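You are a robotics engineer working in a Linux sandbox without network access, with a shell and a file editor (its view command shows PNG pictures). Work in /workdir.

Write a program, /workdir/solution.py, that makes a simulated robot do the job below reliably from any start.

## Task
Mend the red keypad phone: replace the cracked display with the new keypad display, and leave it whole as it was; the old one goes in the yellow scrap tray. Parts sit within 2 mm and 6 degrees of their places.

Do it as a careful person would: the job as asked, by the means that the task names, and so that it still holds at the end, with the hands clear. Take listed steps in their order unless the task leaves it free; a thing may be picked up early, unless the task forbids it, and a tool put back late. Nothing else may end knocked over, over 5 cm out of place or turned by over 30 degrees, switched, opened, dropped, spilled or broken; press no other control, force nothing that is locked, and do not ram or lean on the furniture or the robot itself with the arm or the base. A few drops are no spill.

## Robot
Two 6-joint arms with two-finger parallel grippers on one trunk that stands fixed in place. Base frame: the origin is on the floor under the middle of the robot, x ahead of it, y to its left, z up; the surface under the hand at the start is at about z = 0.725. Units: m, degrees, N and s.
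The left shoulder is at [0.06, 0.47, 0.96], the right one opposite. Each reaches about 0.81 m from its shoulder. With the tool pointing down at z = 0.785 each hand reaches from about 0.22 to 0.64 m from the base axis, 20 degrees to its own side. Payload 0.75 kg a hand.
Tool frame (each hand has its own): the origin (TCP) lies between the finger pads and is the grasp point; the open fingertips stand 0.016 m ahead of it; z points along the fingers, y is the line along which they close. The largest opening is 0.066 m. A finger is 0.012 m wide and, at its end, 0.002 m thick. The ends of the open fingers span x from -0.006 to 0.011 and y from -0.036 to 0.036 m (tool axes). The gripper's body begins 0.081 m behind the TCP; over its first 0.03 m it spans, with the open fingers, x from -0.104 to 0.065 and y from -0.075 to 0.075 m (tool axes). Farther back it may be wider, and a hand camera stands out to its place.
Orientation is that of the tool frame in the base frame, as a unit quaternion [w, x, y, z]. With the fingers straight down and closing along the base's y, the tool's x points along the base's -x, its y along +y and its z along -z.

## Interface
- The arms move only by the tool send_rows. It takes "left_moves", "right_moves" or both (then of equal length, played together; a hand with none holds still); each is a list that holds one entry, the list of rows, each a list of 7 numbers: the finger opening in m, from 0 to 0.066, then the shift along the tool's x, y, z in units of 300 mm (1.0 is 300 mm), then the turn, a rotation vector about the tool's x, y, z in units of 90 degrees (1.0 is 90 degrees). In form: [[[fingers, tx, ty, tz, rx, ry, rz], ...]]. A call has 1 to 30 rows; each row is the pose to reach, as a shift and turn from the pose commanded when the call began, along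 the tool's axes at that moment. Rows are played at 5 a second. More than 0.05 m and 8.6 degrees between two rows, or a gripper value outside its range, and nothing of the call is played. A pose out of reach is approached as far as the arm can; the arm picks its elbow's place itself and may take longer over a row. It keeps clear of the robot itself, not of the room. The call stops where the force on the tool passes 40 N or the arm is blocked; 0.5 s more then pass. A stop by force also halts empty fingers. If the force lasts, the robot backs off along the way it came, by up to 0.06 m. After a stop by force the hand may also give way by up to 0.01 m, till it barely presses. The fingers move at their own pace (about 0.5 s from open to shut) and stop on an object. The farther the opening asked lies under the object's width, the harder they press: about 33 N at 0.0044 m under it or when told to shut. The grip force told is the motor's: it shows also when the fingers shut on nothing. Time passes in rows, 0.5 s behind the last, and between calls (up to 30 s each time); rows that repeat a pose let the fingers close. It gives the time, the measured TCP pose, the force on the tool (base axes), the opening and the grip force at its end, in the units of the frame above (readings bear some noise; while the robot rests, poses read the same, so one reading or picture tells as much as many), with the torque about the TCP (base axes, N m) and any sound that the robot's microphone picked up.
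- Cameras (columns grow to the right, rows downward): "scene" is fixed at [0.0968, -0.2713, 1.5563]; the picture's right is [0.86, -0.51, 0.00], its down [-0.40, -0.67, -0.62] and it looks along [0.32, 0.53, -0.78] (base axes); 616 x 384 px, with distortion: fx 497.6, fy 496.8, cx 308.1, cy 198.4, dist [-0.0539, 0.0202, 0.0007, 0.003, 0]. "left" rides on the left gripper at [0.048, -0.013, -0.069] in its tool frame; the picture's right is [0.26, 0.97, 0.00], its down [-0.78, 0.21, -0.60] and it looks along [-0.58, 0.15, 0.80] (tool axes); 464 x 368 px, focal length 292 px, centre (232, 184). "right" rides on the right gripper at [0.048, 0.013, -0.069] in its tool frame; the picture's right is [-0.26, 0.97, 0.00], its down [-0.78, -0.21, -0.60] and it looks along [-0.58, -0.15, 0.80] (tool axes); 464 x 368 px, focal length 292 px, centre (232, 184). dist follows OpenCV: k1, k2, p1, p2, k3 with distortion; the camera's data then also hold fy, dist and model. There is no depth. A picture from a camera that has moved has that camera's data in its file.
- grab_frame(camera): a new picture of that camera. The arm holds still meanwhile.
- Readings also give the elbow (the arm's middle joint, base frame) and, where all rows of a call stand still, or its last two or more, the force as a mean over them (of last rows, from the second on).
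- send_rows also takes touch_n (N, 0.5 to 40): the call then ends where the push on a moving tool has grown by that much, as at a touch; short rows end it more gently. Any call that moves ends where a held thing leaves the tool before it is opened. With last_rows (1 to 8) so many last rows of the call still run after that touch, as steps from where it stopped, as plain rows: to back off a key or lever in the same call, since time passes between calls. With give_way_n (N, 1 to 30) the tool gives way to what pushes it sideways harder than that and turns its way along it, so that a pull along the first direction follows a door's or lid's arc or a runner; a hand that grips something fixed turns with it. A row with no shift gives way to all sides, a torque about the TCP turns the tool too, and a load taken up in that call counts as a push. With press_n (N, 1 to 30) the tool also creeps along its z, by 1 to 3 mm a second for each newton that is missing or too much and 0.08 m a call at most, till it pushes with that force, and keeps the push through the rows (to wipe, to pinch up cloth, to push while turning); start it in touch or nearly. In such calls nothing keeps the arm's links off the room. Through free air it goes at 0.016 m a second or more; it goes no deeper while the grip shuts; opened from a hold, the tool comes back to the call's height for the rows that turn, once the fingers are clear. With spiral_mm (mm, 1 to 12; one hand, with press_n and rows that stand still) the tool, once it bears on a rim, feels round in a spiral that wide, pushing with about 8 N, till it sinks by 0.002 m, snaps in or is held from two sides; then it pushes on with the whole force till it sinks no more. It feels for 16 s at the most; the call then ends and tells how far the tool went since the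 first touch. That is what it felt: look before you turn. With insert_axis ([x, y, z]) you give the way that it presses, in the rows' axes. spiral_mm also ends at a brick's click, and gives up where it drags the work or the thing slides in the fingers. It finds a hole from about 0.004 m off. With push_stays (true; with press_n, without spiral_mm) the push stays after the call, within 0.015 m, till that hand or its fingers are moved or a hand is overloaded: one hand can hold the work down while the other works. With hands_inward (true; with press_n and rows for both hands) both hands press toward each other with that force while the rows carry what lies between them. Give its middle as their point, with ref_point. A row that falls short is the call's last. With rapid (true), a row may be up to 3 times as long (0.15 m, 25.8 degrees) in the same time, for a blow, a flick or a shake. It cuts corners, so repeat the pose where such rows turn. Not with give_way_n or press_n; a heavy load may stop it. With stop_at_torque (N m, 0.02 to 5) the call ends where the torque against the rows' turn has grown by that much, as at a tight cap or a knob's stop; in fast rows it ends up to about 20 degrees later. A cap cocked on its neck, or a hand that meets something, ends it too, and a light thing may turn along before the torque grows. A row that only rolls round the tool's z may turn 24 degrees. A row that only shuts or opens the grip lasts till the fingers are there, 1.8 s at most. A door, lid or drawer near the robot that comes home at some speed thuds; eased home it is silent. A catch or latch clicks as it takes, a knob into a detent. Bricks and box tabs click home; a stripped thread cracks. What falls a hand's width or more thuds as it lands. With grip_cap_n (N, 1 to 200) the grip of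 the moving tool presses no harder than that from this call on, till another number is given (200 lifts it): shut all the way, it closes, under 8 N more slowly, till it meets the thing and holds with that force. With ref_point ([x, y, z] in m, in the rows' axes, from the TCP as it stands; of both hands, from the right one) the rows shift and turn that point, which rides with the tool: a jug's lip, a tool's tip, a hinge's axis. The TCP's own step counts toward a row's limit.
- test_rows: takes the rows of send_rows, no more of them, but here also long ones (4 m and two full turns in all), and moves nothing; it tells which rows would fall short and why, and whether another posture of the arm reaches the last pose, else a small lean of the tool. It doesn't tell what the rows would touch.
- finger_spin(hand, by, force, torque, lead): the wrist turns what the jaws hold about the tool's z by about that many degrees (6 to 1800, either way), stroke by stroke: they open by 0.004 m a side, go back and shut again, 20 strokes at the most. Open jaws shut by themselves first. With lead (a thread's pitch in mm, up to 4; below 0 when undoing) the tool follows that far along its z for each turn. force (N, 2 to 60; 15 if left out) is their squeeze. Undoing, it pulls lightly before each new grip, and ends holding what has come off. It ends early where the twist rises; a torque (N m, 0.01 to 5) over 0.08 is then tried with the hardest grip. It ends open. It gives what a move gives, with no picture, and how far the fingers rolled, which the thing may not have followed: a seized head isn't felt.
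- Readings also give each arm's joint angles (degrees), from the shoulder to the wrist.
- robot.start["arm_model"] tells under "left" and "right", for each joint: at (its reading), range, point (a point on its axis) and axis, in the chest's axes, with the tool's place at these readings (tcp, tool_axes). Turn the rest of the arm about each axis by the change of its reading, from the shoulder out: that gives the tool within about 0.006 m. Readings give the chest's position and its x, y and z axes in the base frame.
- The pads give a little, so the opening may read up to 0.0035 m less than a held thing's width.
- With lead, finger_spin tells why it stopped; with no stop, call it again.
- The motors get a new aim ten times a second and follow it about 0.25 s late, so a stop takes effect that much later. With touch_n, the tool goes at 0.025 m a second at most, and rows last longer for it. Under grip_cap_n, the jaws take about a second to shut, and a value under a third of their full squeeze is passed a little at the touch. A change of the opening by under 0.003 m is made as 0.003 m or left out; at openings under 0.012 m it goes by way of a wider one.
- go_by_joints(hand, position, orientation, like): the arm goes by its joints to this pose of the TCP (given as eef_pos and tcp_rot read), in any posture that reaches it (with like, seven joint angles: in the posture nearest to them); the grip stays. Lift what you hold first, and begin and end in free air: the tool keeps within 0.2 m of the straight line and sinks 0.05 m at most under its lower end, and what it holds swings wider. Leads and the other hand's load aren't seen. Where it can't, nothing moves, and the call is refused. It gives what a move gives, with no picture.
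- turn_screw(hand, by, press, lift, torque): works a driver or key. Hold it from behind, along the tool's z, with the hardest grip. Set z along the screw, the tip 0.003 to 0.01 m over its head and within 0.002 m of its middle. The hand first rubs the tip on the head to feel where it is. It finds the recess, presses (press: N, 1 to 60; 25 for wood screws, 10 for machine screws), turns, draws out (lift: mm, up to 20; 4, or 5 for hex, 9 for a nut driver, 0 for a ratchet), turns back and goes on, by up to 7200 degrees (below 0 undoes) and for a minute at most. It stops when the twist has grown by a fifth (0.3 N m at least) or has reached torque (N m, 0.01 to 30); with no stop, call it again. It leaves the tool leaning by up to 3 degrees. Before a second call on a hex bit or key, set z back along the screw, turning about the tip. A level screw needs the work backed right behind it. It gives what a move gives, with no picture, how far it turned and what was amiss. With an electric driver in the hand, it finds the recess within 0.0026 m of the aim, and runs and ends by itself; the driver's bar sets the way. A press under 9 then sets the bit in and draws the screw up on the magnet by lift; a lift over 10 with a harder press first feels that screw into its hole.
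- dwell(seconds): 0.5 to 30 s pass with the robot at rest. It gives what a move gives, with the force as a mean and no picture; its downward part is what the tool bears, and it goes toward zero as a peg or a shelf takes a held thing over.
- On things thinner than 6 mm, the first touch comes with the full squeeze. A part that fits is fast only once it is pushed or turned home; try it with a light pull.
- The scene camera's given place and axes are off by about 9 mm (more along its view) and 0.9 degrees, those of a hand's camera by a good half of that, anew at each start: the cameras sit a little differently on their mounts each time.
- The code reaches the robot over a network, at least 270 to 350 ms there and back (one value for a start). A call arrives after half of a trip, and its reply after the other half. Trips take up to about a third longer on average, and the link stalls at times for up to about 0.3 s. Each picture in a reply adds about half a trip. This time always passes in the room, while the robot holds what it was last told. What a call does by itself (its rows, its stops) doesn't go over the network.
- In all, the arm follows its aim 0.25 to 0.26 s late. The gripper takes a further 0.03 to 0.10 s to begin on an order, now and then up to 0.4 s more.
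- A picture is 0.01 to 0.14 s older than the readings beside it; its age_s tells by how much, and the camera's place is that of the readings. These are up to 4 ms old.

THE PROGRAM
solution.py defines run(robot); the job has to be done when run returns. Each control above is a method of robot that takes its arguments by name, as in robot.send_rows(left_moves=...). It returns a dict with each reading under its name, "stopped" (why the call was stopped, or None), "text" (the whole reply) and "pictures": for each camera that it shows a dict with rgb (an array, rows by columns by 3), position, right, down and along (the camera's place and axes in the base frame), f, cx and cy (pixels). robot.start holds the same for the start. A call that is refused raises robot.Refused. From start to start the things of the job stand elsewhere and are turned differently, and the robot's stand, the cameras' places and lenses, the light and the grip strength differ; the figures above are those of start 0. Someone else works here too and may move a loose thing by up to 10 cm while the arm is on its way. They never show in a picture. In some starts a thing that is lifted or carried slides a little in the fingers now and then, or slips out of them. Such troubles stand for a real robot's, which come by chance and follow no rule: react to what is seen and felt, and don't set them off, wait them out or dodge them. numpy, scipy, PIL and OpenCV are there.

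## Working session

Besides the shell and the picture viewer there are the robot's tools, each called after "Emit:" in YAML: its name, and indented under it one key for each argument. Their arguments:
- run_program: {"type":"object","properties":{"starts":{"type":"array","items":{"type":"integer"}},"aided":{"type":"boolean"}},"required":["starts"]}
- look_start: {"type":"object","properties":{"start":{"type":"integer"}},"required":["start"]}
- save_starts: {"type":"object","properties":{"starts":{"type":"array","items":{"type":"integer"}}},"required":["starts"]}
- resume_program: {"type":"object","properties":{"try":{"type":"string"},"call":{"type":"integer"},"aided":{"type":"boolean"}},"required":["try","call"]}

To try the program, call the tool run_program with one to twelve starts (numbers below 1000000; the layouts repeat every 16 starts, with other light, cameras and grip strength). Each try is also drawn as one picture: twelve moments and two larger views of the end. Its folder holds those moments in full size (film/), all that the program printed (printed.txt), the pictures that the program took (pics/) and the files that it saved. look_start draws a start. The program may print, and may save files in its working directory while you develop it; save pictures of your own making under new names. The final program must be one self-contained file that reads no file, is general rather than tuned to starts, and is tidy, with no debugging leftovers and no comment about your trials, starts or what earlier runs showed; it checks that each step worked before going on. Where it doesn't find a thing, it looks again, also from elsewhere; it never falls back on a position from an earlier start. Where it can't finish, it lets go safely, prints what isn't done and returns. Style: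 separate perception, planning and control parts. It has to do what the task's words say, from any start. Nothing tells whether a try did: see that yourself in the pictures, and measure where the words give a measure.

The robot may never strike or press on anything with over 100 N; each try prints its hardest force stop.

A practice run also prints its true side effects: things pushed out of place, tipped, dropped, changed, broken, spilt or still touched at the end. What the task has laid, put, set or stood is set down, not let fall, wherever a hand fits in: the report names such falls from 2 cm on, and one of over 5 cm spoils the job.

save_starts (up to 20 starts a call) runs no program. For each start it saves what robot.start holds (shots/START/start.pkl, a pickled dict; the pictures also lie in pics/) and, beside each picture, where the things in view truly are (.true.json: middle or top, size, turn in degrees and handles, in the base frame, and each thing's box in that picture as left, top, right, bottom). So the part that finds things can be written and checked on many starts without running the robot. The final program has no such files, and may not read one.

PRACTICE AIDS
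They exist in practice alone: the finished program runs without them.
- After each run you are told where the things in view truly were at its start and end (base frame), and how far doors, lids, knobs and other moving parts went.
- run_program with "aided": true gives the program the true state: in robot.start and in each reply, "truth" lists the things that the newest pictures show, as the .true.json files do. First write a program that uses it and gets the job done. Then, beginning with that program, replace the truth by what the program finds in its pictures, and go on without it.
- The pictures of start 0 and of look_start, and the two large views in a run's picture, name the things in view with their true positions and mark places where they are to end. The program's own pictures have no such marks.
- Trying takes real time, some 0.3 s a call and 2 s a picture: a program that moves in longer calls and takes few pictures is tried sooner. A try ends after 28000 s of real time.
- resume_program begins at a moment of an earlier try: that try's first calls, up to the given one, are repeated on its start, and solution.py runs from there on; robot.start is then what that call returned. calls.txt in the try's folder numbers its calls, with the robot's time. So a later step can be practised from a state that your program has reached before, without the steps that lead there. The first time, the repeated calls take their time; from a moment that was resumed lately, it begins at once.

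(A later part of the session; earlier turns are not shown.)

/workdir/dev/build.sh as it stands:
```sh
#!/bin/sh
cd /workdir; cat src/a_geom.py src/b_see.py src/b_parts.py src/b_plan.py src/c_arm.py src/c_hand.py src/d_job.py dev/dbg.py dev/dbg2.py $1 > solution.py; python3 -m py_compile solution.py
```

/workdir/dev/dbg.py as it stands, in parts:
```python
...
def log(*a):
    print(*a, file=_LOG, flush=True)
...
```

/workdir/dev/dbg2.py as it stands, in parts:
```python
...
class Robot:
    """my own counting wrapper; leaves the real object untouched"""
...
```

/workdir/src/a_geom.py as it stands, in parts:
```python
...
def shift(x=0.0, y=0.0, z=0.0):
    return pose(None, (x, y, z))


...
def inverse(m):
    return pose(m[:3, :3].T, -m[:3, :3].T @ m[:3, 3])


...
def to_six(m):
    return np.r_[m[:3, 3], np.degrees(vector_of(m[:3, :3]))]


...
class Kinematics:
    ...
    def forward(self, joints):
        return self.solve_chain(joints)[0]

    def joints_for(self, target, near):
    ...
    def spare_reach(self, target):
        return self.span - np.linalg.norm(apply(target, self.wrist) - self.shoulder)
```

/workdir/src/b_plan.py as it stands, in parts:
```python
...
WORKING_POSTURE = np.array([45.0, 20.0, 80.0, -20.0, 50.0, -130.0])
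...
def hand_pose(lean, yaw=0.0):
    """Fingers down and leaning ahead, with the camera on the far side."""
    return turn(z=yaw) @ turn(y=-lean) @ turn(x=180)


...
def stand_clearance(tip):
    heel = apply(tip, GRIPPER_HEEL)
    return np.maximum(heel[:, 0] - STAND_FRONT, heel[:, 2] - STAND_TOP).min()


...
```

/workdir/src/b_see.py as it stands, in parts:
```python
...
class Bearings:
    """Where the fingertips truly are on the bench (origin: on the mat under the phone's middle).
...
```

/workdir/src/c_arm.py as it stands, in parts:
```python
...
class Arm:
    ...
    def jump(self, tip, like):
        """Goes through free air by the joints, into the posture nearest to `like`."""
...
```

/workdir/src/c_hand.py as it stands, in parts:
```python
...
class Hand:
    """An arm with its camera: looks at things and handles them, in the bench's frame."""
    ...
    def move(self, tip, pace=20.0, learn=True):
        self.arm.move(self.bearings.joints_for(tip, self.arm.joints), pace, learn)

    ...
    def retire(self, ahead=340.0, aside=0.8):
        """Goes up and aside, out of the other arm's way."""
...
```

```bash
cd /workdir; cat src/c_hand.py
```

```text
TABLE_HEIGHT = 727.0
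TRAVEL_HEIGHT = 50.0
FIRST_TOUCH, SQUEEZE = 5.0, 25.0
RESTING = (4, 4, 3, 1.5, 1.5, 4)
IN_FINGERS = (3, 1.5, 3, 3, 6, 1.5)


class Hand:
    """An arm with its camera: looks at things and handles them, in the bench's frame."""

    def __init__(self, robot, name):
        self.robot, self.name = robot, name
        self.arm = Arm(robot, name)
        self.mount = inverse(View(robot.start["pictures"][name]).camera) @ self.arm.tip
        self.bearings = None
        self.at_work = self.calibrated = False
        self.held = self.grasp = None

    # Looking

    def tip(self):
        return self.bearings.tip(self.arm.joints)

    def camera(self):
        return self.tip() @ inverse(self.mount)

    def snapshot(self):
        return dev_picture(self)  #DEV
        return View(self.robot.grab_frame(camera=self.name)["pictures"][self.name])

    def picture(self, of=None):
        """A view in which the fingers, and whatever else they hold than the thing looked for, are marked as in the way."""
        view = self.snapshot()
        view.hide_fingers(self.mount, self.arm.opening)
        if self.held and self.held is not of:
            view.hidden |= view.shadow_of(apply(self.mount @ self.grasp, self.held.corners * (1.2, 1, 1)))
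        return view

    def calibrate(self):
        """Finds, once, how the camera sits on the hand. Tells whether that is known."""
        if not self.calibrated:
            view = self.snapshot()
            match = find_mount(view, self.mount, self.arm.opening)
            log('   mount', to_six(inverse(self.mount) @ match.pose), '%.2f %d' % (match.share, match.seen), view.spread); dev_save(view)  #DEV
            if match.share > 0.7:
                self.mount, self.calibrated = match.pose, True
        return self.calibrated

    def find_bench(self, closed):
        """Takes bearings on the vice, which may be some centimetres from where it is expected. Tells whether it was seen."""
        view, model = self.picture(), phone_edges if closed else bench_edges
        expected = inverse(self.camera())
        starts = [expected] + [m for m, _ in view.sweep(model, expected, 110, 2.0)]
        starts = [m @ turn(z=yaw) for m in starts for yaw in (0, 180)
                  if closed or (inverse(expected) @ m @ turn(z=yaw))[0, 0] > 0]
        matches = [view.fit(model, m, (20, 20, 20, 5, 5, 5), (16, 10, 6, 4, 3, 3)) for m in starts]
        match = max(matches, key=lambda m: m.seen * m.share)
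        log('   bench', to_six(inverse(expected) @ match.pose), '%.2f %d' % (match.share, match.seen), sorted(int(m.seen * m.share) for m in matches)); view.fit(model, match.pose, (1,) * 6, (3,)); view.fits = view.fits[-1:]; dev_save(view)  #DEV
        if match.share < 0.7 or match.seen < 120:
            return False
        if not self.bearings.sightings or np.linalg.norm((match.pose - expected)[:3, 3]) > 12:
            bench = level(self.arm.tip @ inverse(self.mount) @ match.pose)
            self.bearings = Bearings(self.arm.kin, shift(z=TABLE_HEIGHT - bench[2, 3]) @ bench)
        self.bearings.add(self.arm.joints, inverse(match.pose) @ self.mount)
        return True

    def measure(self, thing, guess, sigma, spans):
        """The pose of a thing near `guess`, or None. Over the phone the same picture corrects the bearings."""
        view = self.picture(thing)
        bench = inverse(self.camera())
        start = view.scan(thing.edges, bench @ guess, spans, 1.0)
        match = view.fit(thing.edges, bench @ guess, sigma, (6, 4, 3, 3), start=start)
        note = '%.2f %d' % (match.share, match.seen)  #DEV
        if abs(self.tip()[1, 3]) < 40 and match.good():
            hidden = view.shadow_of(apply(match.pose, thing.corners * (1.1, 1, 1)))
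            vice = view.fit(bench_edges, bench, (2, 2, 2, 0.5, 0.5, 0.5), (8, 5, 3, 3), hidden)
            note += ' / %.2f %d dpred %s' % (vice.share, vice.seen, (inverse(vice.pose) @ self.mount)[:3, 3] - self.tip()[:3, 3])  #DEV
            if vice.good():
                self.bearings.add(self.arm.joints, inverse(vice.pose) @ self.mount)
        dev_save(view); found = self.camera() @ match.pose  #DEV
        log('   ', view.name, thing.name[:7], 'off' if in_phone(found) else 'at', to_six(inverse(thing.seat) @ found if in_phone(found) else found), note)  #DEV
        return self.camera() @ match.pose if match.good() else None

    def see(self, thing, guess, span=5):
        where = self.measure(thing, guess, RESTING, (span, span, 0))
        if where is None:
            raise Trouble(f"the {thing.name} is not where it was expected")
        return where

    def see_held(self):
        """Measures anew how the held part sits in the fingers, and returns its pose."""
        self.check_hold()
        where = self.measure(self.held, self.tip() @ self.grasp, IN_FINGERS, (7, 1, 4))
        if where is None:
            raise Trouble(f"the {self.held.name} is not seen in the fingers")
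        self.grasp = inverse(self.tip()) @ where
        log('        grasp', to_six(inverse(self.grasp) @ turn(x=180)), 'op %.1f' % self.arm.opening, 'F', self.arm.force)  #DEV
        return where

    def holds(self):
        return self.held is not None and -4.5 < self.arm.opening - self.held.size[1] < 1.5

    def check_hold(self):
        if not self.holds():
            raise Trouble(f"the fingers do not hold the {self.held.name}")

    # Moving

    def move(self, tip, pace=20.0, learn=True):
        self.arm.move(self.bearings.joints_for(tip, self.arm.joints), pace, learn)

    def trace(self, steps):
        """Goes through steps of a fingertip pose and a force to push with."""
        path = [self.bearings.joints_for(tip, self.arm.joints) for tip, _ in steps]
        self.arm.trace(path, [self.bearings.bench[:3, :3] @ force for _, force in steps])

    def rise(self, height=TRAVEL_HEIGHT):
        if self.tip()[2, 3] < height - 4:
            self.move(shift(z=height - self.tip()[2, 3]) @ self.tip(), pace=10.0)

    def travel(self, tip):
        """Goes, clear of all on the mat, to a pose or to over it."""
        self.rise()
        self.move(shift(z=max(0.0, TRAVEL_HEIGHT - tip[2, 3])) @ tip)

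    def settle(self, tip, tolerance, tries=4):
        """Moves till the fingertips are within `tolerance` (mm and degrees, bench axes) of a pose."""
        for _ in range(tries):
            self.move(tip, pace=8.0)
            log('        settle', self.miss(tip))  #DEV
            if (np.abs(self.miss(tip)) < tolerance).all():
                break

    def miss(self, tip):
        now = self.tip()
        return np.r_[now[:3, 3] - tip[:3, 3], np.degrees(vector_of(now[:3, :3] @ tip[:3, :3].T))]

    def go_and_look(self, tip):
        """Goes to a viewpoint, with the fingers wide open unless they hold something."""
        if not self.at_work:
            joints = self.bearings.joints_for(shift(z=40) @ tip, WORKING_POSTURE)
            self.arm.jump(self.arm.kin.forward(joints), joints)
            self.at_work = True
        self.rise()
        if not self.held:
            self.arm.fingers = 66.0
        self.travel(tip)

    def retire(self, ahead=340.0, aside=0.8):
        """Goes up and aside, out of the other arm's way."""
        kin = self.arm.kin
        if self.at_work:
            self.rise(110.0)
        tip = shift(ahead, aside * kin.shoulder[1], kin.shoulder[2] + 20) @ turn(y=180)
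        self.arm.jump(tip, kin.joints_for(tip, np.array([20.0, 0.0, 100.0, 0.0, 80.0, 20.0])))
        self.at_work = False

    # Handling

    def take(self, part, where, grip):
        """Grips a part that lies near `where`, and lifts it."""
        def target():
            return (level(where) if slant(where) < 2.5 else where) @ grip.tip

        self.rise()
        self.arm.fingers = min(part.size[1] + 9, 66.0)
        self.travel(shift(z=20) @ target())
        where = self.see(part, where, 20)
        if self.miss(target())[2] > 25 or np.abs(self.miss(target())[:2]).max() > 8:
            self.move(shift(z=16) @ target())
            where = self.see(part, where, 20)
        self.settle(shift(z=part.size[2] + 1) @ target(), (1.8, 1.5, 2, 1, 1, 1))
        where = self.see(part, where)
        tolerance = np.array([1.8, 1.2, 0.4, 0.6, 1.2, 0.7])
        for _ in range(3):
            self.settle(target(), tolerance)
            where = self.see(part, where)
            if (np.abs(self.miss(target())) < 1.3 * tolerance).all():
                break
        if (np.abs(self.miss(target())) > 3.5 * tolerance).any():
            raise Trouble(f"the fingers do not get round the {part.name}")
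        self.held, self.grasp = part, inverse(self.tip()) @ where
        log('        before', to_six(inverse(self.grasp) @ turn(x=180)))  #DEV
        for force in (FIRST_TOUCH, SQUEEZE):
            self.arm.set_fingers(0, grip_cap_n=force)
        self.check_hold()
        self.move(shift(z=12) @ self.tip(), pace=3.0, learn=False)
        self.see_held()

    def let_go(self):
        """Opens the fingers and lifts them off the part; returns where it should lie."""
        part, where = self.held, self.tip() @ self.grasp
        self.held = None
        self.arm.set_fingers(part.size[1] + 7)
        self.move(shift(z=16) @ self.tip(), pace=5.0, learn=False)
        return where

    def carry(self, place):
        """Brings the held part over a place."""
        self.travel(place @ inverse(self.grasp))
        self.see_held()

    def set_down(self, place):
        """Lowers the held part from over `place` till it rests there, and lets go."""
        tip = place @ inverse(self.grasp)
        self.settle(shift(z=9) @ tip, (2, 1.5, 2, 1, 1, 1), tries=2)
        self.move(shift(z=3) @ tip, pace=4.0, learn=False)
        for depth in (0.5, 2.5, 4.5, 6.5):
            self.move(shift(z=-depth) @ tip, pace=2.0, learn=False)
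            log('        down', self.miss(tip), self.arm.force)  #DEV
            if self.miss(tip)[2] > 1.2 - depth:
                break
        return self.let_go()

    def insert(self):
        """Works the held part into its place in the phone, far end first, and lets go."""
        part = self.held
        short, home = -1.6 * part.slide, 0.4 * part.slide
        down, along = np.array([0.0, 0.0, -1.0]), np.array([part.slide, 0.0, 0.0])

        def at(x, y=0.0, z=0.0, pitch=part.tilt, yaw=0.0):
            rise = part.size[0] / 2 * np.sin(np.radians(pitch))
            return part.seat @ shift(x, y, z + rise) @ turn(y=pitch, z=yaw) @ inverse(self.grasp)

        self.travel(at(short, z=part.depth + 8))
        self.see_held()
        for _ in range(4):
            self.move(at(short, z=part.depth + 8))
            self.see_held()
            self.settle(at(short, z=part.depth + 3), (1.0, 1.0, 1.2, 0.5, 0.7, 0.35))
            self.see_held()
            self.trace([(at(short, z=z), down * 2 * (z < 0.1)) for z in np.linspace(part.depth + 2, 0, 6)]
                       + [(at(short, y), down * 2.5) for y in 1.8 * np.sin(np.arange(1, 13) * np.pi / 6)]
                       + [(at(x), down * 2.5 + along) for x in (short / 2, 0, home, home)])
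            heights = corner_heights(part, self.see_held())
            log('      tilted', heights)  #DEV
            if heights[2:].max() < 0.65 * part.depth:
                break
        pitches = np.r_[np.linspace(part.tilt, 0, 13)[1:], np.zeros(5)]
        self.trace([(at(home, 0.5 * np.sin(i * np.pi / 2), 0.0, pitch, 0.4 * np.sin(i * np.pi / 3)), down * 4 + along)
                    for i, pitch in enumerate(pitches)])
        log('      flat', corner_heights(part, self.see_held()))  #DEV
        return self.let_go()

    def press(self, part, where, grip):
        """Pushes a part home with a fingertip on each of its sides. Tells whether it snapped."""
        corner = np.clip(grip.lean / 4, -1, 1) * FINGER_HALF * grip.tip[0, 0]
        touch = level(where) @ shift(corner, 0, part.size[2] - part.foot) @ grip.tip
        self.arm.fingers = 2 * part.rails - FINGER_THICK
        self.move(shift(z=10) @ touch)
        self.settle(shift(z=3) @ touch, (1.5, 0.8, 1.5, 0.7, 1.5, 1.5))
        self.trace([(shift(z=z) @ touch, np.zeros(3)) for z in (2, 1, 0)])
        snapped = False
        for force in (8, 14, 19, 24, 28):
            self.trace([(shift(z=-0.6) @ touch, np.array([0, 0, -force * share])) for share in (0.8, 1, 1)])
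            log('      press', force, self.arm.force, self.miss(touch))  #DEV
            if "snap" in self.arm.text:
                snapped = True
                break
        self.move(shift(z=16) @ touch, pace=5.0, learn=False)
        return snapped
```

```bash
cd /workdir; cat src/d_job.py dev/dbg.py dev/dbg2.py dev/m0.py dev/res.sh dev/last.sh dev/sum.sh dev/off.py
```

```text
# --------------------------------------------------------------------- job

LOOKOUTS = [(0, -130), (0, 130), (0, 0), (-70, -220), (70, -220), (70, -80), (-70, -80), (-70, 80), (70, 80), (70, 220), (-70, 220)]
UNDER = {BEZEL: NEW_DISPLAY, COVER: KEYS}
MOST_TROUBLES = 14


def shows_cracks(view, where):
    """Whether the screen of the display at `where` (camera frame) is broken up by cracks."""
    spots = np.stack(np.meshgrid(np.arange(-15, 16.0), np.arange(-11, 12.0), [4.9]), -1)[:, :, 0]
    shade = view.sample(view.image, view.project(apply(where, spots))).mean(2)
    return (shade - cv2.GaussianBlur(shade, (0, 0), 1.5)).std() > 0.05 * shade.mean()


def spot(view, bench, thing, point):
    """The pose of a thing that a picture shows round `point` on the bench (camera frame), or None."""
    frames = [(shift(*point, 0 if thing is TRAY else 3), 150)]
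    if thing is not TRAY and abs(point[1]) < 70:
        frames += [(shift(z=28), 60), (shift(z=12), 80)]
    matches = [view.fit(thing.edges, start, (5, 5, 1.5 if thing is TRAY else 6, 2, 2, 5), (6, 4, 3, 3))
               for frame, span in frames for start, score in view.sweep(thing.edges, bench @ frame, span, 2.0) if score > 0.35]
    matches = [m for m in matches if m.good() and m.whole > 0.5 and not any(
        other.whole > m.whole and np.linalg.norm((other.pose - m.pose)[:3, 3]) < 25 for other in matches)]
    log('   spot', view.name, thing.name, [(to_six(inverse(bench) @ m.pose).round(), '%.2f %.2f' % (m.share, m.whole)) for m in matches])  #DEV
    if thing in (OLD_DISPLAY, NEW_DISPLAY):
        matches = [m for m in matches if shows_cracks(view, m.pose) == (thing is OLD_DISPLAY)]
    return inverse(bench) @ max(matches, key=lambda m: m.whole).pose if matches else None


class Repair:
    """The steps of the job, and what is known of where the loose things are."""

    def __init__(self, robot):
        self.robot = robot
        self.hands = [Hand(robot, "left"), Hand(robot, "right")]
        self.places = {part: part.seat for part in (COVER, KEYS, BEZEL, OLD_DISPLAY)}
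        self.unsure = {NEW_DISPLAY, TRAY}
        self.plan = Planner(self.hands, self.places)
        self.to_do = ([(self.survey, TRAY, "find the {}"), (self.survey, NEW_DISPLAY, "find the {}")]
                      + [(self.take_off, part, "take off the {}") for part in (COVER, KEYS, BEZEL)]
                      + [(self.scrap, OLD_DISPLAY, "lay the {} in the scrap tray")]
                      + [(self.fit, part, "fit the {}") for part in (NEW_DISPLAY, BEZEL, KEYS, COVER)])

    # Finding things

    def overviews(self):
        """Pictures of the table: the first at hand, then others with the arms in one place after another."""
        yield View(self.robot.start["pictures"]["scene"])
        for ahead, aside in ((340, 0.8), (300, 1.3), (420, 1.2), (330, 0.45)):
            for hand in self.hands:
                hand.retire(ahead, aside)
            for camera in ("scene", "left", "right"):
                yield View(self.robot.grab_frame(camera=camera)["pictures"][camera])

    def find_phone(self):
        for view in self.overviews():
            found, score = view.sweep(phone_edges, inverse(view.camera) @ shift(450, 0, TABLE_HEIGHT), 320, 4.0)[0]
            log('   scene %.2f' % score, to_six(view.camera @ found))  #DEV
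            if score < 0.6:
                continue
            for hand in self.hands:
                hand.bearings = Bearings(hand.arm.kin, view.camera @ found)
            grip = self.plan.fitting(COVER, COVER.seat)
            if grip and self.bring_in(grip.hand):
                return
        raise Trouble("the phone is not to be found")

    def worker(self):
        return next((hand for hand in self.hands if hand.at_work), None)

    def bring_in(self, hand):
        """Brings a hand over the phone, the other one out of its way. Tells whether it has its bearings."""
        other = next(h for h in self.hands if h is not hand)
        log('USE', hand.name)  #DEV
        if not hand.at_work:
            other.retire()
        if other.bearings.sightings and not hand.bearings.sightings:
            hand.bearings = Bearings(hand.arm.kin, other.bearings.bench)
        closed = over_seat(COVER, self.places[COVER], 3.0)
        for point, distance in (((0, 0, 0), 110), ((0, 45, 0), 150), ((0, -45, 0), 130)):
            tip = self.plan.viewpoint(hand, point, distance)
            if tip is not None:
                hand.go_and_look(tip)
                if hand.calibrate() and hand.find_bench(closed):
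                    return True
        hand.retire()
        return False

    def use(self, hand):
        if not hand.at_work and not self.bring_in(hand):
            raise Trouble(f"the {hand.name} hand does not get its bearings")

    def locate(self, thing):
        """Where a thing is; if that is in doubt, it is looked for, from one place after another."""
        if thing not in self.unsure:
            return self.places[thing]
        points = ([self.places[thing][:2, 3]] if thing in self.places else []) + LOOKOUTS
        for point in points:
            hands = [hand for hand in self.hands if hand.held] or sorted(self.hands, key=lambda hand: not hand.at_work)
            hand = next((hand for hand in hands if self.plan.viewpoint(hand, (*point, 0), 130) is not None), None)
            if hand is None:
                continue
            self.use(hand)
            tip = self.plan.viewpoint(hand, (*point, 0), 130)
            if tip is None:
                continue
            hand.go_and_look(tip)
            view = hand.picture()
            where = spot(view, inverse(hand.camera()), thing, point)
            dev_save(view)  #DEV
            if where is not None:
                self.unsure.discard(thing)
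                self.places[thing] = where
                return where
        raise Trouble(f"the {thing.name} is not to be found")

    def confirm(self, hand, thing, guess, span=6):
        """Looks at a thing from where the hand is. Tells whether it was seen near `guess`."""
        where = hand.measure(thing, guess, RESTING, (span, span, 0))
        self.places[thing] = guess if where is None else where
        if where is None:
            self.unsure.add(thing)
        return where is not None

    # Handling things

    def planned(self, plan, part):
        """Makes a plan and brings in the hand that it names; plans again once that hand knows its bearings."""
        for _ in range(3):
            result = plan(part, self.locate(part))
            if result is None:
                return None
            hand = (result[0] if isinstance(result, tuple) else result).hand
            if hand.at_work:
                return result
            self.use(hand)
        return None

    def put_down(self, hand, place):
        part = hand.held
        if not self.confirm(hand, part, hand.set_down(place), 8):
            raise Trouble(f"the {part.name} is not where it was set down")

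    def park(self, part):
        """Sets a part down on a free spot of the mat."""
        plan = self.planned(self.plan.parking, part)
        if plan is None:
            raise Trouble(f"no hand can lay the {part.name} aside")
        grip, place = plan
        log('PARK', part.name, grip.hand.name, grip.lean, place[:2, 3], *self.plan.note)  #DEV
        grip.hand.take(part, self.places[part], grip)
        grip.hand.carry(place)
        self.put_down(grip.hand, place)

    def pick_up(self, part, plan):
        """Takes a part in the grip that `plan` gives; where there is none, by way of the mat."""
        grip = self.planned(plan, part)
        if grip is None:
            self.park(part)
            grip = self.planned(plan, part)
        if grip is None:
            raise Trouble(f"no hand can take the {part.name} where it has to go")
        log('PICK', part.name, grip.hand.name, grip.lean, *self.plan.note)  #DEV
        grip.hand.take(part, self.places[part], grip)
        return grip

    def inspect(self, part):
        """Takes a close look at a part in the phone; returns the grip in which the hand stands over it."""
        grip = self.planned(self.plan.fitting, part)
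        if grip is None:
            raise Trouble(f"no hand reaches the {part.name}")
        grip.hand.rise()
        grip.hand.arm.fingers = min(part.size[1] + 9, 66.0)
        grip.hand.travel(shift(z=18) @ level(self.places[part]) @ grip.tip)
        self.places[part] = grip.hand.see(part, self.places[part], 10)
        return grip

    # The steps: each looks at how things stand and does what is left, so it can be taken again

    def survey(self, thing):
        if not self.worker():
            self.find_phone()
        self.locate(thing)

    def take_off(self, part):
        where = self.locate(part)
        if where[2, 3] > 3 or slant(where) > 3:
            self.park(part)

    def scrap(self, part):
        if in_tray(self.locate(part), self.locate(TRAY)):
            return
        hand = self.pick_up(part, self.plan.scrapping).hand
        for _ in range(4):
            self.locate(TRAY)
            place = self.plan.place_in_tray(part, hand)
            if place is None:
                break
            hand.carry(place)
            if self.confirm(hand, TRAY, self.places[TRAY], 12):
                nearer = self.plan.place_in_tray(part, hand)
                self.put_down(hand, place if nearer is None else nearer)
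                self.confirm(hand, TRAY, self.places[TRAY], 12)
                break
        if hand.held or not in_tray(self.places[part], self.locate(TRAY)):
            raise Trouble(f"the {part.name} is not in the tray")

    def fit(self, part):
        if UNDER.get(part) in self.unsure:
            self.take_off(part)
            self.fit(UNDER[part])
        grip = self.inspect(part) if in_phone(self.locate(part)) else None
        for _ in range(3):
            if over_seat(part, self.places[part], 0.7):
                return
            if not (part.rails and over_seat(part, self.places[part], 2.3)):
                grip = self.pick_up(part, self.plan.fitting)
                self.places[part] = grip.hand.see(part, grip.hand.insert())
                log('      released', corner_heights(part, self.places[part]))  #DEV
            if part.rails and over_seat(part, self.places[part], 2.3):
                snapped = grip.hand.press(part, self.places[part], grip)
                self.places[part] = grip.hand.see(part, self.places[part])
                log('      pressed', snapped, corner_heights(part, self.places[part]))  #DEV
                if over_seat(part, self.places[part], 1.0 if snapped else 0.6):
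                    return
                break
        if not over_seat(part, self.places[part], 0.7):
            raise Trouble(f"the {part.name} does not go home")

    # Keeping at it

    def unload(self):
        """Frees the working hand: sets down what it still holds, and rises."""
        hand = self.worker()
        if hand and hand.held:
            part = hand.held
            self.unsure.add(part)
            self.places[part] = hand.tip() @ hand.grasp
            if hand.holds():
                place = self.plan.spot_for_held(part, hand)
                if place is not None:
                    hand.travel(place @ inverse(hand.grasp))
                    self.places[part] = hand.set_down(place)
            if hand.held:
                self.places[part] = hand.let_go()
        if hand:
            hand.rise()

    def carry_out(self):
        troubles = 0
        while self.to_do:
            step, thing, _ = self.to_do[0]
            dev_step(self)  #DEV
            try:
                self.unload()
                step(thing)
                self.to_do.pop(0)
            except Trouble as trouble:
                print(f"trouble: {trouble}")
                log('TROUBLE', trouble); dev_truth(self)  #DEV
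                troubles += 1
                if troubles > MOST_TROUBLES:
                    return
                self.unsure.add(thing)
                if step == self.fit and thing in UNDER and self.worker() and abs(self.worker().tip()[1, 3]) < 60:
                    self.unsure.add(UNDER[thing])

    def withdraw(self):
        for _ in range(3):
            try:
                self.unload()
                if self.worker():
                    self.worker().retire()
                return
            except Trouble as trouble:
                print(f"trouble: {trouble}")


def run(robot):
    robot = Robot(robot)  #DEV
    repair = dev_resume(robot) or Repair(robot)  #DEV
    #FINAL repair = Repair(robot)
    try:
        repair.carry_out()
    except Exception: import traceback; log(traceback.format_exc())  #DEV
    finally:
        repair.withdraw()
    for _, thing, words in repair.to_do:
        print("not done:", words.format(thing.name))
    log('END', 'DONE' if not repair.to_do else 'NOT DONE', 'calls', robot.calls, 'real %d' % (time.time() - _BEAT[1]))  #DEV

import pickle, time, os
np.set_printoptions(precision=2, suppress=True, linewidth=170)
_LOG = open('log.txt','a')
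def log(*a):
    print(*a, file=_LOG, flush=True)
def truth(r, name):
    for t in r.get('truth',[]):
        if t['name']==name: return t
def extra(r):
    return [l for l in r['text'].split('\n') if not l.startswith(('stops so far','left_','right_','left joints','right joints','chest','time_s'))]
def overlay(view, fits=None, s=2):
    im=cv2.resize(view.rgb[:,:,::-1],None,fx=s,fy=s,interpolation=cv2.INTER_CUBIC)
    for edges,m,seen,found,miss in fits or view.fits[-1:]:
        for p,a,b,c in zip(view.project(apply(m,edges.points)),seen,found,miss):
            col=(255,0,0) if not a else (0,0,255) if not b else (0,255,255) if abs(c)>.9 else (255,0,255)
            cv2.circle(im,tuple(np.round((p*s+(s-1)/2)*8).astype(int).tolist()),8,col,-1,shift=3)
    return im
import io, types
class _P(pickle.Pickler):
    def persistent_id(s,o):
        if type(o).__name__=='Robot': return 'ROBOT'
        for k in ('COVER','KEYS','BEZEL','OLD_DISPLAY','NEW_DISPLAY','TRAY'):
            if o is globals().get(k): return 'G:'+k
        if isinstance(o,(type,types.FunctionType)) and globals().get(o.__name__) is o and o.__module__ not in ('builtins',) and not o.__module__.startswith(('numpy','scipy')): return 'G:'+o.__name__
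def freeze(o,path):
    with open(path,'wb') as f: _P(f).dump(o)
def thaw(path,robot=None):
    class U(pickle.Unpickler):
        def persistent_load(s,i): return robot if i=='ROBOT' else globals()[i[2:]]
    return U(open(path,'rb')).load()

DEV=True; _N=[0]
def dev_picture(hand):
    r=hand.robot.grab_frame(camera=hand.name); _N[0]+=1; p=r['pictures'][hand.name]; v=View(p); v.name='v%03d'%_N[0]; v.rgb=p['rgb']; v.fits=[]
    v.d=dict(pictures={hand.name:p},truth=r.get('truth',[]),mount=hand.mount,opening=hand.arm.opening,tip=hand.tip(),grasp=hand.grasp,held=hand.held and hand.held.name,time=r.get('time_s'))
    v.hand=hand
    return v
def dev_save(v):
    v.d['tip']=v.hand.tip(); pickle.dump(v.d,open(v.name+'.pkl','wb')); cv2.imwrite(v.name+'.jpg',overlay(v,v.fits or None) if v.fits else v.rgb[:,:,::-1])
import threading
_BEAT=[time.time(),time.time()]
def _watch():
    while True:
        time.sleep(2)
        if time.time()-_BEAT[0]>150 or time.time()-_BEAT[1]>2400: log('WATCHDOG'); os._exit(3)
threading.Thread(target=_watch,daemon=True).start()
class Robot:
    """my own counting wrapper; leaves the real object untouched"""
    def __init__(s,real): s.real=real; s.calls=0; s.start=real.start; s.Refused=real.Refused
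    def _do(s,f,k):
        s.calls+=1; r=f(**k); _BEAT[0]=time.time(); return r
    def send_rows(s,**k): return s._do(s.real.send_rows,k)
    def grab_frame(s,**k): return s._do(s.real.grab_frame,k)
    def go_by_joints(s,**k): return s._do(s.real.go_by_joints,k)
_STEP=[0]; RESUME=None
def dev_step(J):
    step,thing,_=J.to_do[0]; k=_STEP[0]; _STEP[0]+=1
    freeze((J,_N[0],k,J.robot.calls),'s%d.state'%k)
    log('STEP',k,step.__name__,thing.name,'call',J.robot.calls,'t',max(h.arm.reply['time_s'] for h in J.hands))
def dev_truth(J):
    h=J.worker()
    if h:
        for t in h.arm.reply.get('truth',[]):
            if any(w in t['name'] for w in ('display','cover','key','tray','vice')): log('      truth',t['name'],t['centre'],t['yaw'],t['tilt'])
def dev_resume(robot):
    if RESUME:
        J,_N[0],_STEP[0],robot.calls=thaw(RESUME,robot); return J

#!/bin/sh
# dev/res.sh RUN K : build a program that resumes at step K of RUN
cd /workdir
echo "RESUME='/workdir/runs/$1/s$2.state'" > tmp/m_res.py
dev/build.sh tmp/m_res.py; grep "^STEP $2 " runs/$1/log.txt
#!/bin/sh
cd /workdir; date; d=$(ls -d runs/* | tail -1); echo $d; cat $d/log.txt | cut -c1-${1:-170}
#!/bin/sh
# brief account of the last N runs
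cd /workdir; date
for d in $(ls -d runs/* | tail -${1:-1}); do echo "== $d"; grep -E "^(STEP|USE|PARK|PICK|TROUBLE|END|WATCH|Trace|  File|[A-Za-z]*Error)|released|pressed|TEXT" $d/log.txt | grep -v "heard: \(pop\|snap\)'\]" | cut -c1-150; done
import os,sys,glob
os.chdir('/workdir/tmp')
for f in ('../src/a_geom.py','../src/b_see.py','../src/b_parts.py','../dev/dbg.py'): exec(open(f).read())
os.chdir('/workdir')
def getv(f):
    d=pickle.load(open(glob.glob(f)[0],'rb')); v=View(list(d['pictures'].values())[0]); v.d=d; v.rgb=list(d['pictures'].values())[0]['rgb']
    v.M=d['mount']@inverse(d['tip']); v.name=os.path.basename(glob.glob(f)[0]); return v
def rect(v,z,x0,x1,y0,y1,s=8,M=None,d=10,gain=1):
    M=v.M if M is None else M
    xs=np.arange(x1,x0,-1/s); ys=np.arange(y1,y0,-1/s)
    X,Y=np.meshgrid(xs,ys,indexing='ij'); uv=v.project(apply(M,np.stack([X,Y,X*0+z],-1)))
    im=cv2.remap(v.rgb[:,:,::-1],uv[...,0].astype(np.float32),uv[...,1].astype(np.float32),cv2.INTER_CUBIC)
    im=np.clip(im*float(gain),0,255).astype(np.uint8)
    for x in range(int(np.ceil(x0/d))*d,int(x1)+1,d):
        r=int(round((x1-x)*s)); cv2.line(im,(0,r),(10,r),(255,255,0),1); cv2.putText(im,str(x),(12,r+4),0,0.4,(255,255,0),1)
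        for y in range(int(np.ceil(y0/d))*d,int(y1)+1,d): cv2.circle(im,(int(round((y1-y)*s)),r),1,(255,0,255),-1)
    for y in range(int(np.ceil(y0/d))*d,int(y1)+1,d):
        u=int(round((y1-y)*s)); cv2.line(im,(u,0),(u,10),(255,255,0),1); cv2.putText(im,str(y),(u-10,22),0,0.4,(255,255,0),1)
    return im
def tile(ims,cols,out='tmp/m.png'):
    H=max(i.shape[0] for i in ims); W=max(i.shape[1] for i in ims)
    ims=[cv2.copyMakeBorder(i,0,H-i.shape[0],0,W-i.shape[1],cv2.BORDER_CONSTANT) for i in ims]
    while len(ims)%cols: ims.append(ims[0]*0)
    cv2.imwrite(out,np.vstack([np.hstack(ims[i:i+cols]) for i in range(0,len(ims),cols)]))
```

```bash
cd /workdir; ls runs/032_start9 | head -5; head -90 runs/032_start9/log.txt | cut -c1-160
```

```text
calls.txt
film
film.png
log.txt
pics
STEP 0 survey scrap tray call 0 t 0.0
   scene 0.98 [482. -28. 727.   0.   0.   0.]
USE right
   mount [ 2.04 -0.25 -3.04 -0.03 -0.02 -0.12] 0.98 110 [0.13 0.08 0.22 0.26 0.26 0.18]
   bench [-13.71  -8.18  -1.07   1.89   2.58  -6.3 ] 1.00 681 [5, 26, 113, 165, 181, 229, 359, 359, 678, 678]
   spot v003 scrap tray [(array([   4., -179.,   -0.,    0.,    0.,    0.]), '1.00 0.78'), (array([   4., -179.,   -0.,   -1.,    0., -180.]), '1.00 0.78')]
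STEP 1 survey new display call 7 t 11.0
   spot v004 new display [(array([  4., -95.,   9.,  -0.,   1.,   0.]), '0.87 0.87')]
STEP 2 take_off cover call 9 t 13.1
USE left
   mount [-4.23  0.37  3.08 -0.17  0.02  0.12] 0.91 105 [0.14 0.09 0.26 0.27 0.27 0.2 ]
   bench [-13.24   9.63  -1.86  -1.93   1.8    5.  ] 0.99 692 [4, 103, 139, 156, 197, 198, 387, 387, 686, 686]
PARK cover left 30 [  0. 143.] cost 32.1 left spare [23, 135, 23, 19] clear [122, 126, 122, 124]
    v007 cover off [-0.06  0.06  0.12 -0.51 -0.13  0.05] 0.99 281 / 1.00 143 dpred [-0.27  0.73  0.6 ]
        settle [-1.34  3.86 -5.84  0.52  0.61  0.25]
        settle [-0.65  1.88 -4.35  0.37  0.24 -0.02]
        settle [-0.53  0.57 -1.65  0.09  0.25  0.15]
    v008 cover off [-0.02 -0.08  0.17 -0.41 -0.15  0.06] 1.00 278 / 1.00 135 dpred [ 0.64 -1.56  0.99]
        settle [ 1.06 -0.45  1.1  -0.15 -0.37 -0.22]
        settle [ 0.12 -0.46  0.82 -0.11 -0.04  0.04]
        settle [-1.33  0.43 -1.2   0.06  0.33 -0.16]
        settle [-0.6  -0.11 -0.23 -0.04  0.07 -0.19]
    v009 cover off [-0.02 -0.05  0.19 -0.48 -0.13  0.08] 0.99 259 / 1.00 124 dpred [-0.06  0.19 -0.63]
        settle [-0.14  0.88  0.37 -0.14 -0.05  0.46]
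    v010 cover off [-0.07 -0.01  0.17 -0.46 -0.15  0.06] 0.99 262 / 1.00 127 dpred [-0.12 -0.02  0.1 ]
        before [ -0.19   0.78   5.42   0.43 -29.89   0.29]
      TEXT ['heard: pop']
    v011 cover off [-0.23  0.46  2.62 -0.18 -0.1   0.19] 0.93 226 / 1.00 81 dpred [ 0.67 -0.58  0.17]
        grasp [ -0.46   0.04   6.07   0.27 -29.34   0.24] op 47.3 F [-0.4 -0.6 -1.7]
    v012 cover at [  3.15 143.34  43.16  -1.12   4.57   0.03] 0.92 233
        grasp [ -0.45   0.08   6.64   1.2  -34.29   0.21] op 47.3 F [ 2.  -2.9 -1.1]
        settle [ 0.87 -1.96  2.77 -0.09 -0.1   0.07]
        settle [ 0.37 -0.45  1.15 -0.02 -0.1   0.2 ]
        down [ 0.61 -0.76  0.12  0.14 -0.08 -0.  ] [-0.3  0.  -0.3]
        down [ 0.8  -0.86 -0.38 -0.22 -0.18 -0.01] [0.6 0.4 1.1]
    v013 cover at [  0.28 142.02   0.53  -0.33  -0.2    0.02] 0.96 285
STEP 3 take_off keypad with the key board call 42 t 62.2
USE right
   bench [-0.78  0.39  0.08 -0.37 -0.06 -0.08] 0.95 329 [127, 127, 311, 311, 311]
PARK keypad with the key board right 12 [-50. -77.] cost 9.8 right spare [51, 124, 51, 44] clear [113, 90, 113, 117]
    v015 keypad  off [-15.18  -1.4   -1.73  -0.58   1.02  -0.01] 0.34 63
TROUBLE the keypad with the key board is not where it was expected
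      truth new keypad display [0.467, -0.125, 0.738] -90.0 0
      truth white key board [0.445, 0.039, 0.738] 99.0 158
      truth grey keypad [0.444, 0.028, 0.737] 91.0 158
      truth keypad phone body [0.469, -0.029, 0.753] -90.0 0
      truth steel display bezel [0.491, -0.029, 0.76] -90.0 0
      truth red front cover [0.471, 0.112, 0.733] -90.0 0
      truth cracked display [0.491, -0.029, 0.758] -90.0 0
      truth phone vice [0.469, -0.029, 0.742] -90.0 0
      truth yellow scrap tray [0.47, -0.21, 0.74] -90.0 0
STEP 4 take_off keypad with the key board call 50 t 77.0
   spot v016 keypad with the key board []
   spot v017 keypad with the key board [(array([  5., -94.,   0.,   1.,  -3., 180.]), '0.69 0.69')]
STEP 5 take_off bezel call 54 t 83.3
PARK bezel right 21 [-60. -77.] cost 17.6 right spare [38, 149, 38, 31] clear [157, 70, 157, 160]
    v018 bezel off [ 0.03  0.    0.57  0.23 -0.07 -0.  ] 0.89 219 / 0.92 232 dpred [-0.66 -0.48  0.1 ]
        settle [-0.45 -2.46 -1.49 -0.46  0.09  0.12]
        settle [ 0.1  -0.85 -0.68  0.01  0.06  0.08]
    v019 bezel off [ 0.06 -0.04  0.44 -0.02 -0.2  -0.02] 0.88 217 / 0.91 220 dpred [ 0.52 -0.26  0.11]
        settle [ 0.34  0.21  3.42  0.11 -0.12 -0.27]
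        settle [-0.46 -0.35 -3.77 -0.22  0.13  0.27]
        settle [-0.12 -0.97 -1.46 -0.52  0.13 -0.04]
        settle [ 1.06  0.   -2.29 -0.07 -0.09  0.07]
    v020 bezel off [ 0.04  0.05  0.38 -0.03 -0.22  0.01] 0.87 214 / 0.89 195 dpred [-0.41  0.61  0.26]
        settle [ 0.6  -0.23 -2.17 -0.18 -0.06  0.01]
        settle [-0.43 -0.39 -1.54 -0.15  0.18 -0.11]
        settle [ 0.4  -0.21 -0.41  0.03 -0.29  0.17]
        settle [ 0.05  0.54  1.33  0.18 -0.05 -0.04]
    v021 bezel off [ 0.07  0.02  0.38 -0.03  0.01 -0.  ] 0.87 215 / 0.90 198 dpred [-0.14  0.03 -0.14]
        settle [ 0.09  0.6  -0.99  0.11 -0.01  0.07]
        settle [-0.82  0.28  0.28  0.11  0.12  0.08]
    v022 bezel off [ 0.34  0.04  0.4  -0.2  -0.1  -0.05] 0.89 218 / 0.88 191 dpred [-0.02  0.13  0.17]
        before [ -1.1    0.38   3.17   0.34 -20.63   0.07]
      TEXT ['heard: pop']
    v023 bezel off [ 2.22  2.2  17.07 -0.28 -1.06  0.08] 0.75 162 / 0.90 193 dpred [-0.09 -0.46 -0.25]
        grasp [  0.02   0.05   3.18   0.69 -20.15  -0.08] op 40.9 F [ 0.   1.5 -0.1]
    v024 bezel at [-60.96 -76.42  52.38  -0.94  -0.16  -0.01] 0.71 154
        grasp [  0.06   0.01   2.86   1.86 -20.3   -0.19] op 40.9 F [-1.7 -2.4 -0.8]
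        settle [ 1.27  1.49  1.88  0.09 -0.32  0.08]
        down [ 0.8   2.59  1.79  0.29 -0.16  0.38] [-0.6 -0.8  1. ]
    v025 bezel at [-59.38 -74.86   0.5    0.2   -0.49   0.21] 0.91 225
STEP 6 scrap cracked display call 84 t 125.7
PICK cracked display right 21 cost 5.8 right spare [37, 70] clear [159, 187]
    v026 cracked off [-0.02  0.02  0.35 -0.16  0.05 -0.09] 0.97 181 / 0.94 262 dpred [-0.02  0.04  0.15]
        settle [ 0.7  -0.38  0.37 -0.2   0.14 -0.38]
    v027 cracked off [-0.01  0.05  0.24 -0.18  0.03 -0.04] 0.97 182 / 0.92 227 dpred [0.09 0.22 0.31]
        settle [ 0.97  0.87 -0.45  0.14 -0.21  0.2 ]
        settle [-0.13 -0.31 -0.45 -0.17  0.15  0.01]
        settle [-1.55 -0.31 -0.47 -0.17  0.15  0.02]
```

```bash
cd /workdir; mkdir -p old/src3; cp src/*.py old/src3/; cat > dev/e30.py <<'EOF'
def run(robot):
    robot=Robot(robot)
    rng=np.random.default_rng(1)
    hands=[Hand(robot,'left'),Hand(robot,'right')]
    data=[]
    for h,o in (hands,hands[::-1]):
        a=h.arm; s=1 if h.name=='left' else -1
        o.retire()
        first=True
        for n in range(22):
            for _ in range(2000):
                p=np.array([rng.uniform(300,570), s*rng.uniform(-120,360) if s>0 else rng.uniform(-260,120), rng.uniform(830,850)])
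                tip=shift(*p)@hand_pose(rng.uniform(0,33))
                sp=a.kin.spare_reach(tip)
                if sp<18 or sp>(60 if n%2 else 300) or stand_clearance(tip)<25: continue
                q=a.kin.joints_for(tip,WORKING_POSTURE)
                if np.abs(to_six(inverse(tip)@a.kin.forward(q))).max()<0.1 and (q>a.kin.range[:,0]+8).all() and (q<a.kin.range[:,1]-8).all(): break
            try:
                if first: a.jump(tip,q); first=False
                sg=rng.choice([-1,1],6)
                for goal,pace in ((q,20),(q+sg*1.5,8),(q-sg*0.5,8)):
                    last=a.joints.copy()
                    a.move(goal,pace,False)
                    data.append((h.name,last,goal,a.joints.copy(),a.sag.copy(),a.slack.copy(),pace))
            except Trouble as t: log(t)
        h.at_work=True
        h.bearings=Bearings(a.kin,shift(400,0,729))
        h.retire()
    pickle.dump((data,{k:v for k,v in robot.start.items() if k!='pictures'}),open('sag.pkl','wb'))
EOF
dev/build.sh dev/e30.py
```

```text
(no output)
```

Emit:
run_program:
  starts: [9,3,13,10]
  aided: true

```text
start 9: the program ran to its end; ended at 328 s after 140 calls; force stops 0; side effects: none; picture: runs/033_start9/film.png
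truly, at the start (base frame, m): new keypad display middle [0.467, -0.125, 0.738], turned -90.0 degrees; grey keypad middle [0.442, -0.03, 0.763], turned -90.0 degrees; keypad phone body middle [0.47, -0.03, 0.753], turned -90.0 degrees; steel display bezel middle [0.491, -0.03, 0.76], turned -90.0 degrees; red front cover middle [0.47, -0.03, 0.76], turned -90.0 degrees; cracked display middle [0.491, -0.03, 0.758], turned -90.0 degrees; scrap top [0.47, -0.21, 0.733], turned -90.0 degrees; yellow scrap tray middle [0.47, -0.21, 0.74], turned -90.0 degrees; phone vice middle [0.47, -0.03, 0.742], turned -90.0 degrees; green repair mat middle [0.47, -0.03, 0.73], turned -90.0 degrees; charger switch middle [0.625, -0.35, 0.747], turned to -12.0 degrees (shut -12.0, open 12.0); red screwdriver middle [0.67, -0.187, 0.732], turned -86.0 degrees; battery charger middle [0.67, -0.32, 0.737], turned -90.0 degrees; spare battery middle [0.674, -0.105, 0.727], turned -88.0 degrees; spare battery middle [0.662, -0.02, 0.727], turned -93.0 degrees; spare battery middle [0.65, 0.065, 0.727], turned -84.0 degrees
truly, at the end (base frame, m): new keypad display middle [0.467, -0.125, 0.738], turned -90.0 degrees; grey keypad middle [0.442, -0.03, 0.763], turned -90.0 degrees; keypad phone body middle [0.47, -0.03, 0.753], turned -90.0 degrees; red front cover middle [0.47, -0.03, 0.76], turned -90.0 degrees; cracked display middle [0.491, -0.03, 0.758], turned -90.0 degrees; scrap top [0.47, -0.21, 0.733], turned -90.0 degrees; yellow scrap tray middle [0.47, -0.21, 0.74], turned -90.0 degrees; charger switch middle [0.625, -0.35, 0.747], turned to -12.0 degrees (shut -12.0, open 12.0); battery charger middle [0.67, -0.32, 0.737], turned -90.0 degrees; phone vice middle [0.47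, -0.03, 0.742], turned -90.0 degrees; red screwdriver middle [0.67, -0.187, 0.732], turned -86.0 degrees
truly, parts that move: charger switch turns from -12 (shut) to 12 (open) degrees: -12 at the start, -12 to -12 on the way, -12 at the end; stand rest turns from -15 (shut) to 30 (open) degrees: 0 at the start, 0 to 0 on the way, 0 at the end

start 3: the program ran to its end; ended at 331 s after 140 calls; force stops 0; side effects: none; picture: runs/033_start3/film.png
truly, at the start (base frame, m): new keypad display middle [0.367, 0.075, 0.738], turned -90.0 degrees; grey keypad middle [0.342, 0.17, 0.763], turned -90.0 degrees; keypad phone body middle [0.37, 0.17, 0.753], turned -90.0 degrees; steel display bezel middle [0.391, 0.17, 0.76], turned -90.0 degrees; red front cover middle [0.37, 0.17, 0.76], turned -90.0 degrees; cracked display middle [0.391, 0.17, 0.758], turned -90.0 degrees; scrap top [0.345, -0.014, 0.733], turned -102.0 degrees; yellow scrap tray middle [0.345, -0.014, 0.74], turned -102.0 degrees; phone vice middle [0.37, 0.17, 0.742], turned -90.0 degrees; green repair mat middle [0.37, 0.17, 0.73], turned -90.0 degrees; spare battery middle [0.55, 0.265, 0.727], turned -84.0 degrees; charger switch middle [0.525, -0.15, 0.747], turned to -12.0 degrees (shut -12.0, open 12.0); red screwdriver middle [0.57, 0.013, 0.732], turned -86.0 degrees; stand rest middle [0.653, 0.592, 0.764], turned to 0.0 degrees (shut -15.0, open 30.0); battery charger middle [0.57, -0.12, 0.737], turned -90.0 degrees; spare battery middle [0.562, 0.18, 0.727], turned -93.0 degrees
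truly, at the end (base frame, m): new keypad display middle [0.367, 0.075, 0.738], turned -90.0 degrees; grey keypad middle [0.342, 0.17, 0.763], turned -90.0 degrees; keypad phone body middle [0.37, 0.17, 0.753], turned -90.0 degrees; red front cover middle [0.37, 0.17, 0.76], turned -90.0 degrees; cracked display middle [0.391, 0.17, 0.758], turned -90.0 degrees; heat knob middle [0.563, -0.457, 0.761], turned to 0.0 degrees (shut 0.0, open 120.0); phone vice middle [0.37, 0.17, 0.742], turned -90.0 degrees; green repair mat middle [0.37, 0.17, 0.73], turned -90.0 degrees; spare battery middle [0.55, 0.265, 0.727], turned -84.0 degrees; spare battery middle [0.562, 0.18, 0.727], turned -93.0 degrees; battery charger middle [0.57, -0.12, 0.737], turned -90.0 degrees; stand rest middle [0.653, 0.592, 0.764], turned to 0.0 degrees (shut -15.0, open 30.0); yellow scrap tray middle [0.345, -0.014, 0.74], turned -102.0 degrees; yellow cleaning sponge middle [0.665, 0.215, 0.733]
truly, parts that move: charger switch turns from -12 (shut) to 12 (open) degrees: -12 at the start, -12 to -12 on the way, -12 at the end; stand rest turns from -15 (shut) to 30 (open) degrees: 0 at the start, 0 to 0 on the way, 0 at the end; heat knob turns from 0 (shut) to 120 (open) degrees: 0 at the start, 0 to 0 on the way, 0 at the end

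start 13: the program ran to its end; ended at 337 s after 140 calls; force stops 0; side effects: none; picture: runs/033_start13/film.png
truly, at the start (base frame, m): new keypad display middle [0.417, -0.125, 0.738], turned -90.0 degrees; grey keypad middle [0.392, -0.03, 0.763], turned -90.0 degrees; keypad phone body middle [0.42, -0.03, 0.753], turned -90.0 degrees; red front cover middle [0.42, -0.03, 0.76], turned -90.0 degrees; cracked display middle [0.441, -0.03, 0.758], turned -90.0 degrees; scrap top [0.331, -0.156, 0.733], turned -179.0 degrees; phone vice middle [0.42, -0.03, 0.742], turned -90.0 degrees; green repair mat middle [0.42, -0.03, 0.73], turned -90.0 degrees; charger switch middle [0.575, -0.35, 0.747], turned to -12.0 degrees (shut -12.0, open 12.0); battery charger middle [0.62, -0.32, 0.737], turned -90.0 degrees; yellow scrap tray middle [0.331, -0.156, 0.74], turned -179.0 degrees; red screwdriver middle [0.62, -0.187, 0.732], turned -86.0 degrees; spare battery middle [0.6, 0.065, 0.727], turned -84.0 degrees; spare battery middle [0.612, -0.02, 0.727], turned -93.0 degrees; spare battery middle [0.624, -0.105, 0.727], turned -88.0 degrees; battery charger cord middle [0.779, -0.312, 0.734]
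truly, at the end (base frame, m): new keypad display middle [0.417, -0.125, 0.738], turned -90.0 degrees; grey keypad middle [0.392, -0.03, 0.763], turned -90.0 degrees; keypad phone body middle [0.42, -0.03, 0.753], turned -90.0 degrees; red front cover middle [0.42, -0.03, 0.76], turned -90.0 degrees; cracked display middle [0.441, -0.03, 0.758], turned -90.0 degrees; scrap top [0.331, -0.156, 0.733], turned -179.0 degrees; charger switch middle [0.575, -0.35, 0.747], turned to -12.0 degrees (shut -12.0, open 12.0); yellow scrap tray middle [0.331, -0.156, 0.74], turned -179.0 degrees; battery charger middle [0.62, -0.32, 0.737], turned -90.0 degrees; stand rest middle [0.703, 0.392, 0.764], turned to 0.0 degrees (shut -15.0, open 30.0); phone vice middle [0.42, -0.03, 0.742], turned -90.0 degrees; cleaning brush middle [0.68, 0.475, 0.735], turned -136.0 degrees; green repair mat middle [0.42, -0.03, 0.73], turned -90.0 degrees
truly, parts that move: charger switch turns from -12 (shut) to 12 (open) degrees: -12 at the start, -12 to -12 on the way, -12 at the end; stand rest turns from -15 (shut) to 30 (open) degrees: 0 at the start, 0 to 0 on the way, 0 at the end

start 10: the program ran to its end; ended at 334 s after 140 calls; force stops 0; side effects: none; picture: runs/033_start10/film.png
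truly, at the start (base frame, m): new keypad display middle [0.518, 0.025, 0.738], turned -90.0 degrees; grey keypad middle [0.493, 0.12, 0.763], turned -90.0 degrees; keypad phone body middle [0.52, 0.12, 0.753], turned -90.0 degrees; steel display bezel middle [0.542, 0.12, 0.76], turned -90.0 degrees; red front cover middle [0.52, 0.12, 0.76], turned -90.0 degrees; cracked display middle [0.542, 0.12, 0.758], turned -90.0 degrees; scrap top [0.52, -0.06, 0.733], turned -90.0 degrees; yellow scrap tray middle [0.52, -0.06, 0.74], turned -90.0 degrees; phone vice middle [0.52, 0.12, 0.742], turned -90.0 degrees; green repair mat middle [0.52, 0.12, 0.73], turned -90.0 degrees; spare battery middle [0.7, 0.215, 0.727], turned -84.0 degrees
truly, at the end (base frame, m): new keypad display middle [0.518, 0.025, 0.738], turned -90.0 degrees; grey keypad middle [0.493, 0.12, 0.763], turned -90.0 degrees; keypad phone body middle [0.52, 0.12, 0.753], turned -90.0 degrees; steel display bezel middle [0.542, 0.12, 0.76], turned -90.0 degrees; red front cover middle [0.52, 0.12, 0.76], turned -90.0 degrees; cracked display middle [0.542, 0.12, 0.758], turned -90.0 degrees; scrap top [0.52, -0.06, 0.733], turned -90.0 degrees; phone vice middle [0.52, 0.12, 0.742], turned -90.0 degrees; green repair mat middle [0.52, 0.12, 0.73], turned -90.0 degrees; yellow scrap tray middle [0.52, -0.06, 0.74], turned -90.0 degrees; charger switch middle [0.675, -0.2, 0.747], turned to -12.0 degrees (shut -12.0, open 12.0)
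truly, parts that move: charger switch turns from -12 (shut) to 12 (open) degrees: -12 at the start, -12 to -12 on the way, -12 at the end; stand rest turns from -15 (shut) to 30 (open) degrees: 0 at the start, 0 to 0 on the way, 0 at the end; heat knob turns from 0 (shut) to 120 (open) degrees: 0 at the start, 0 to 0 on the way, 0 at the end
```

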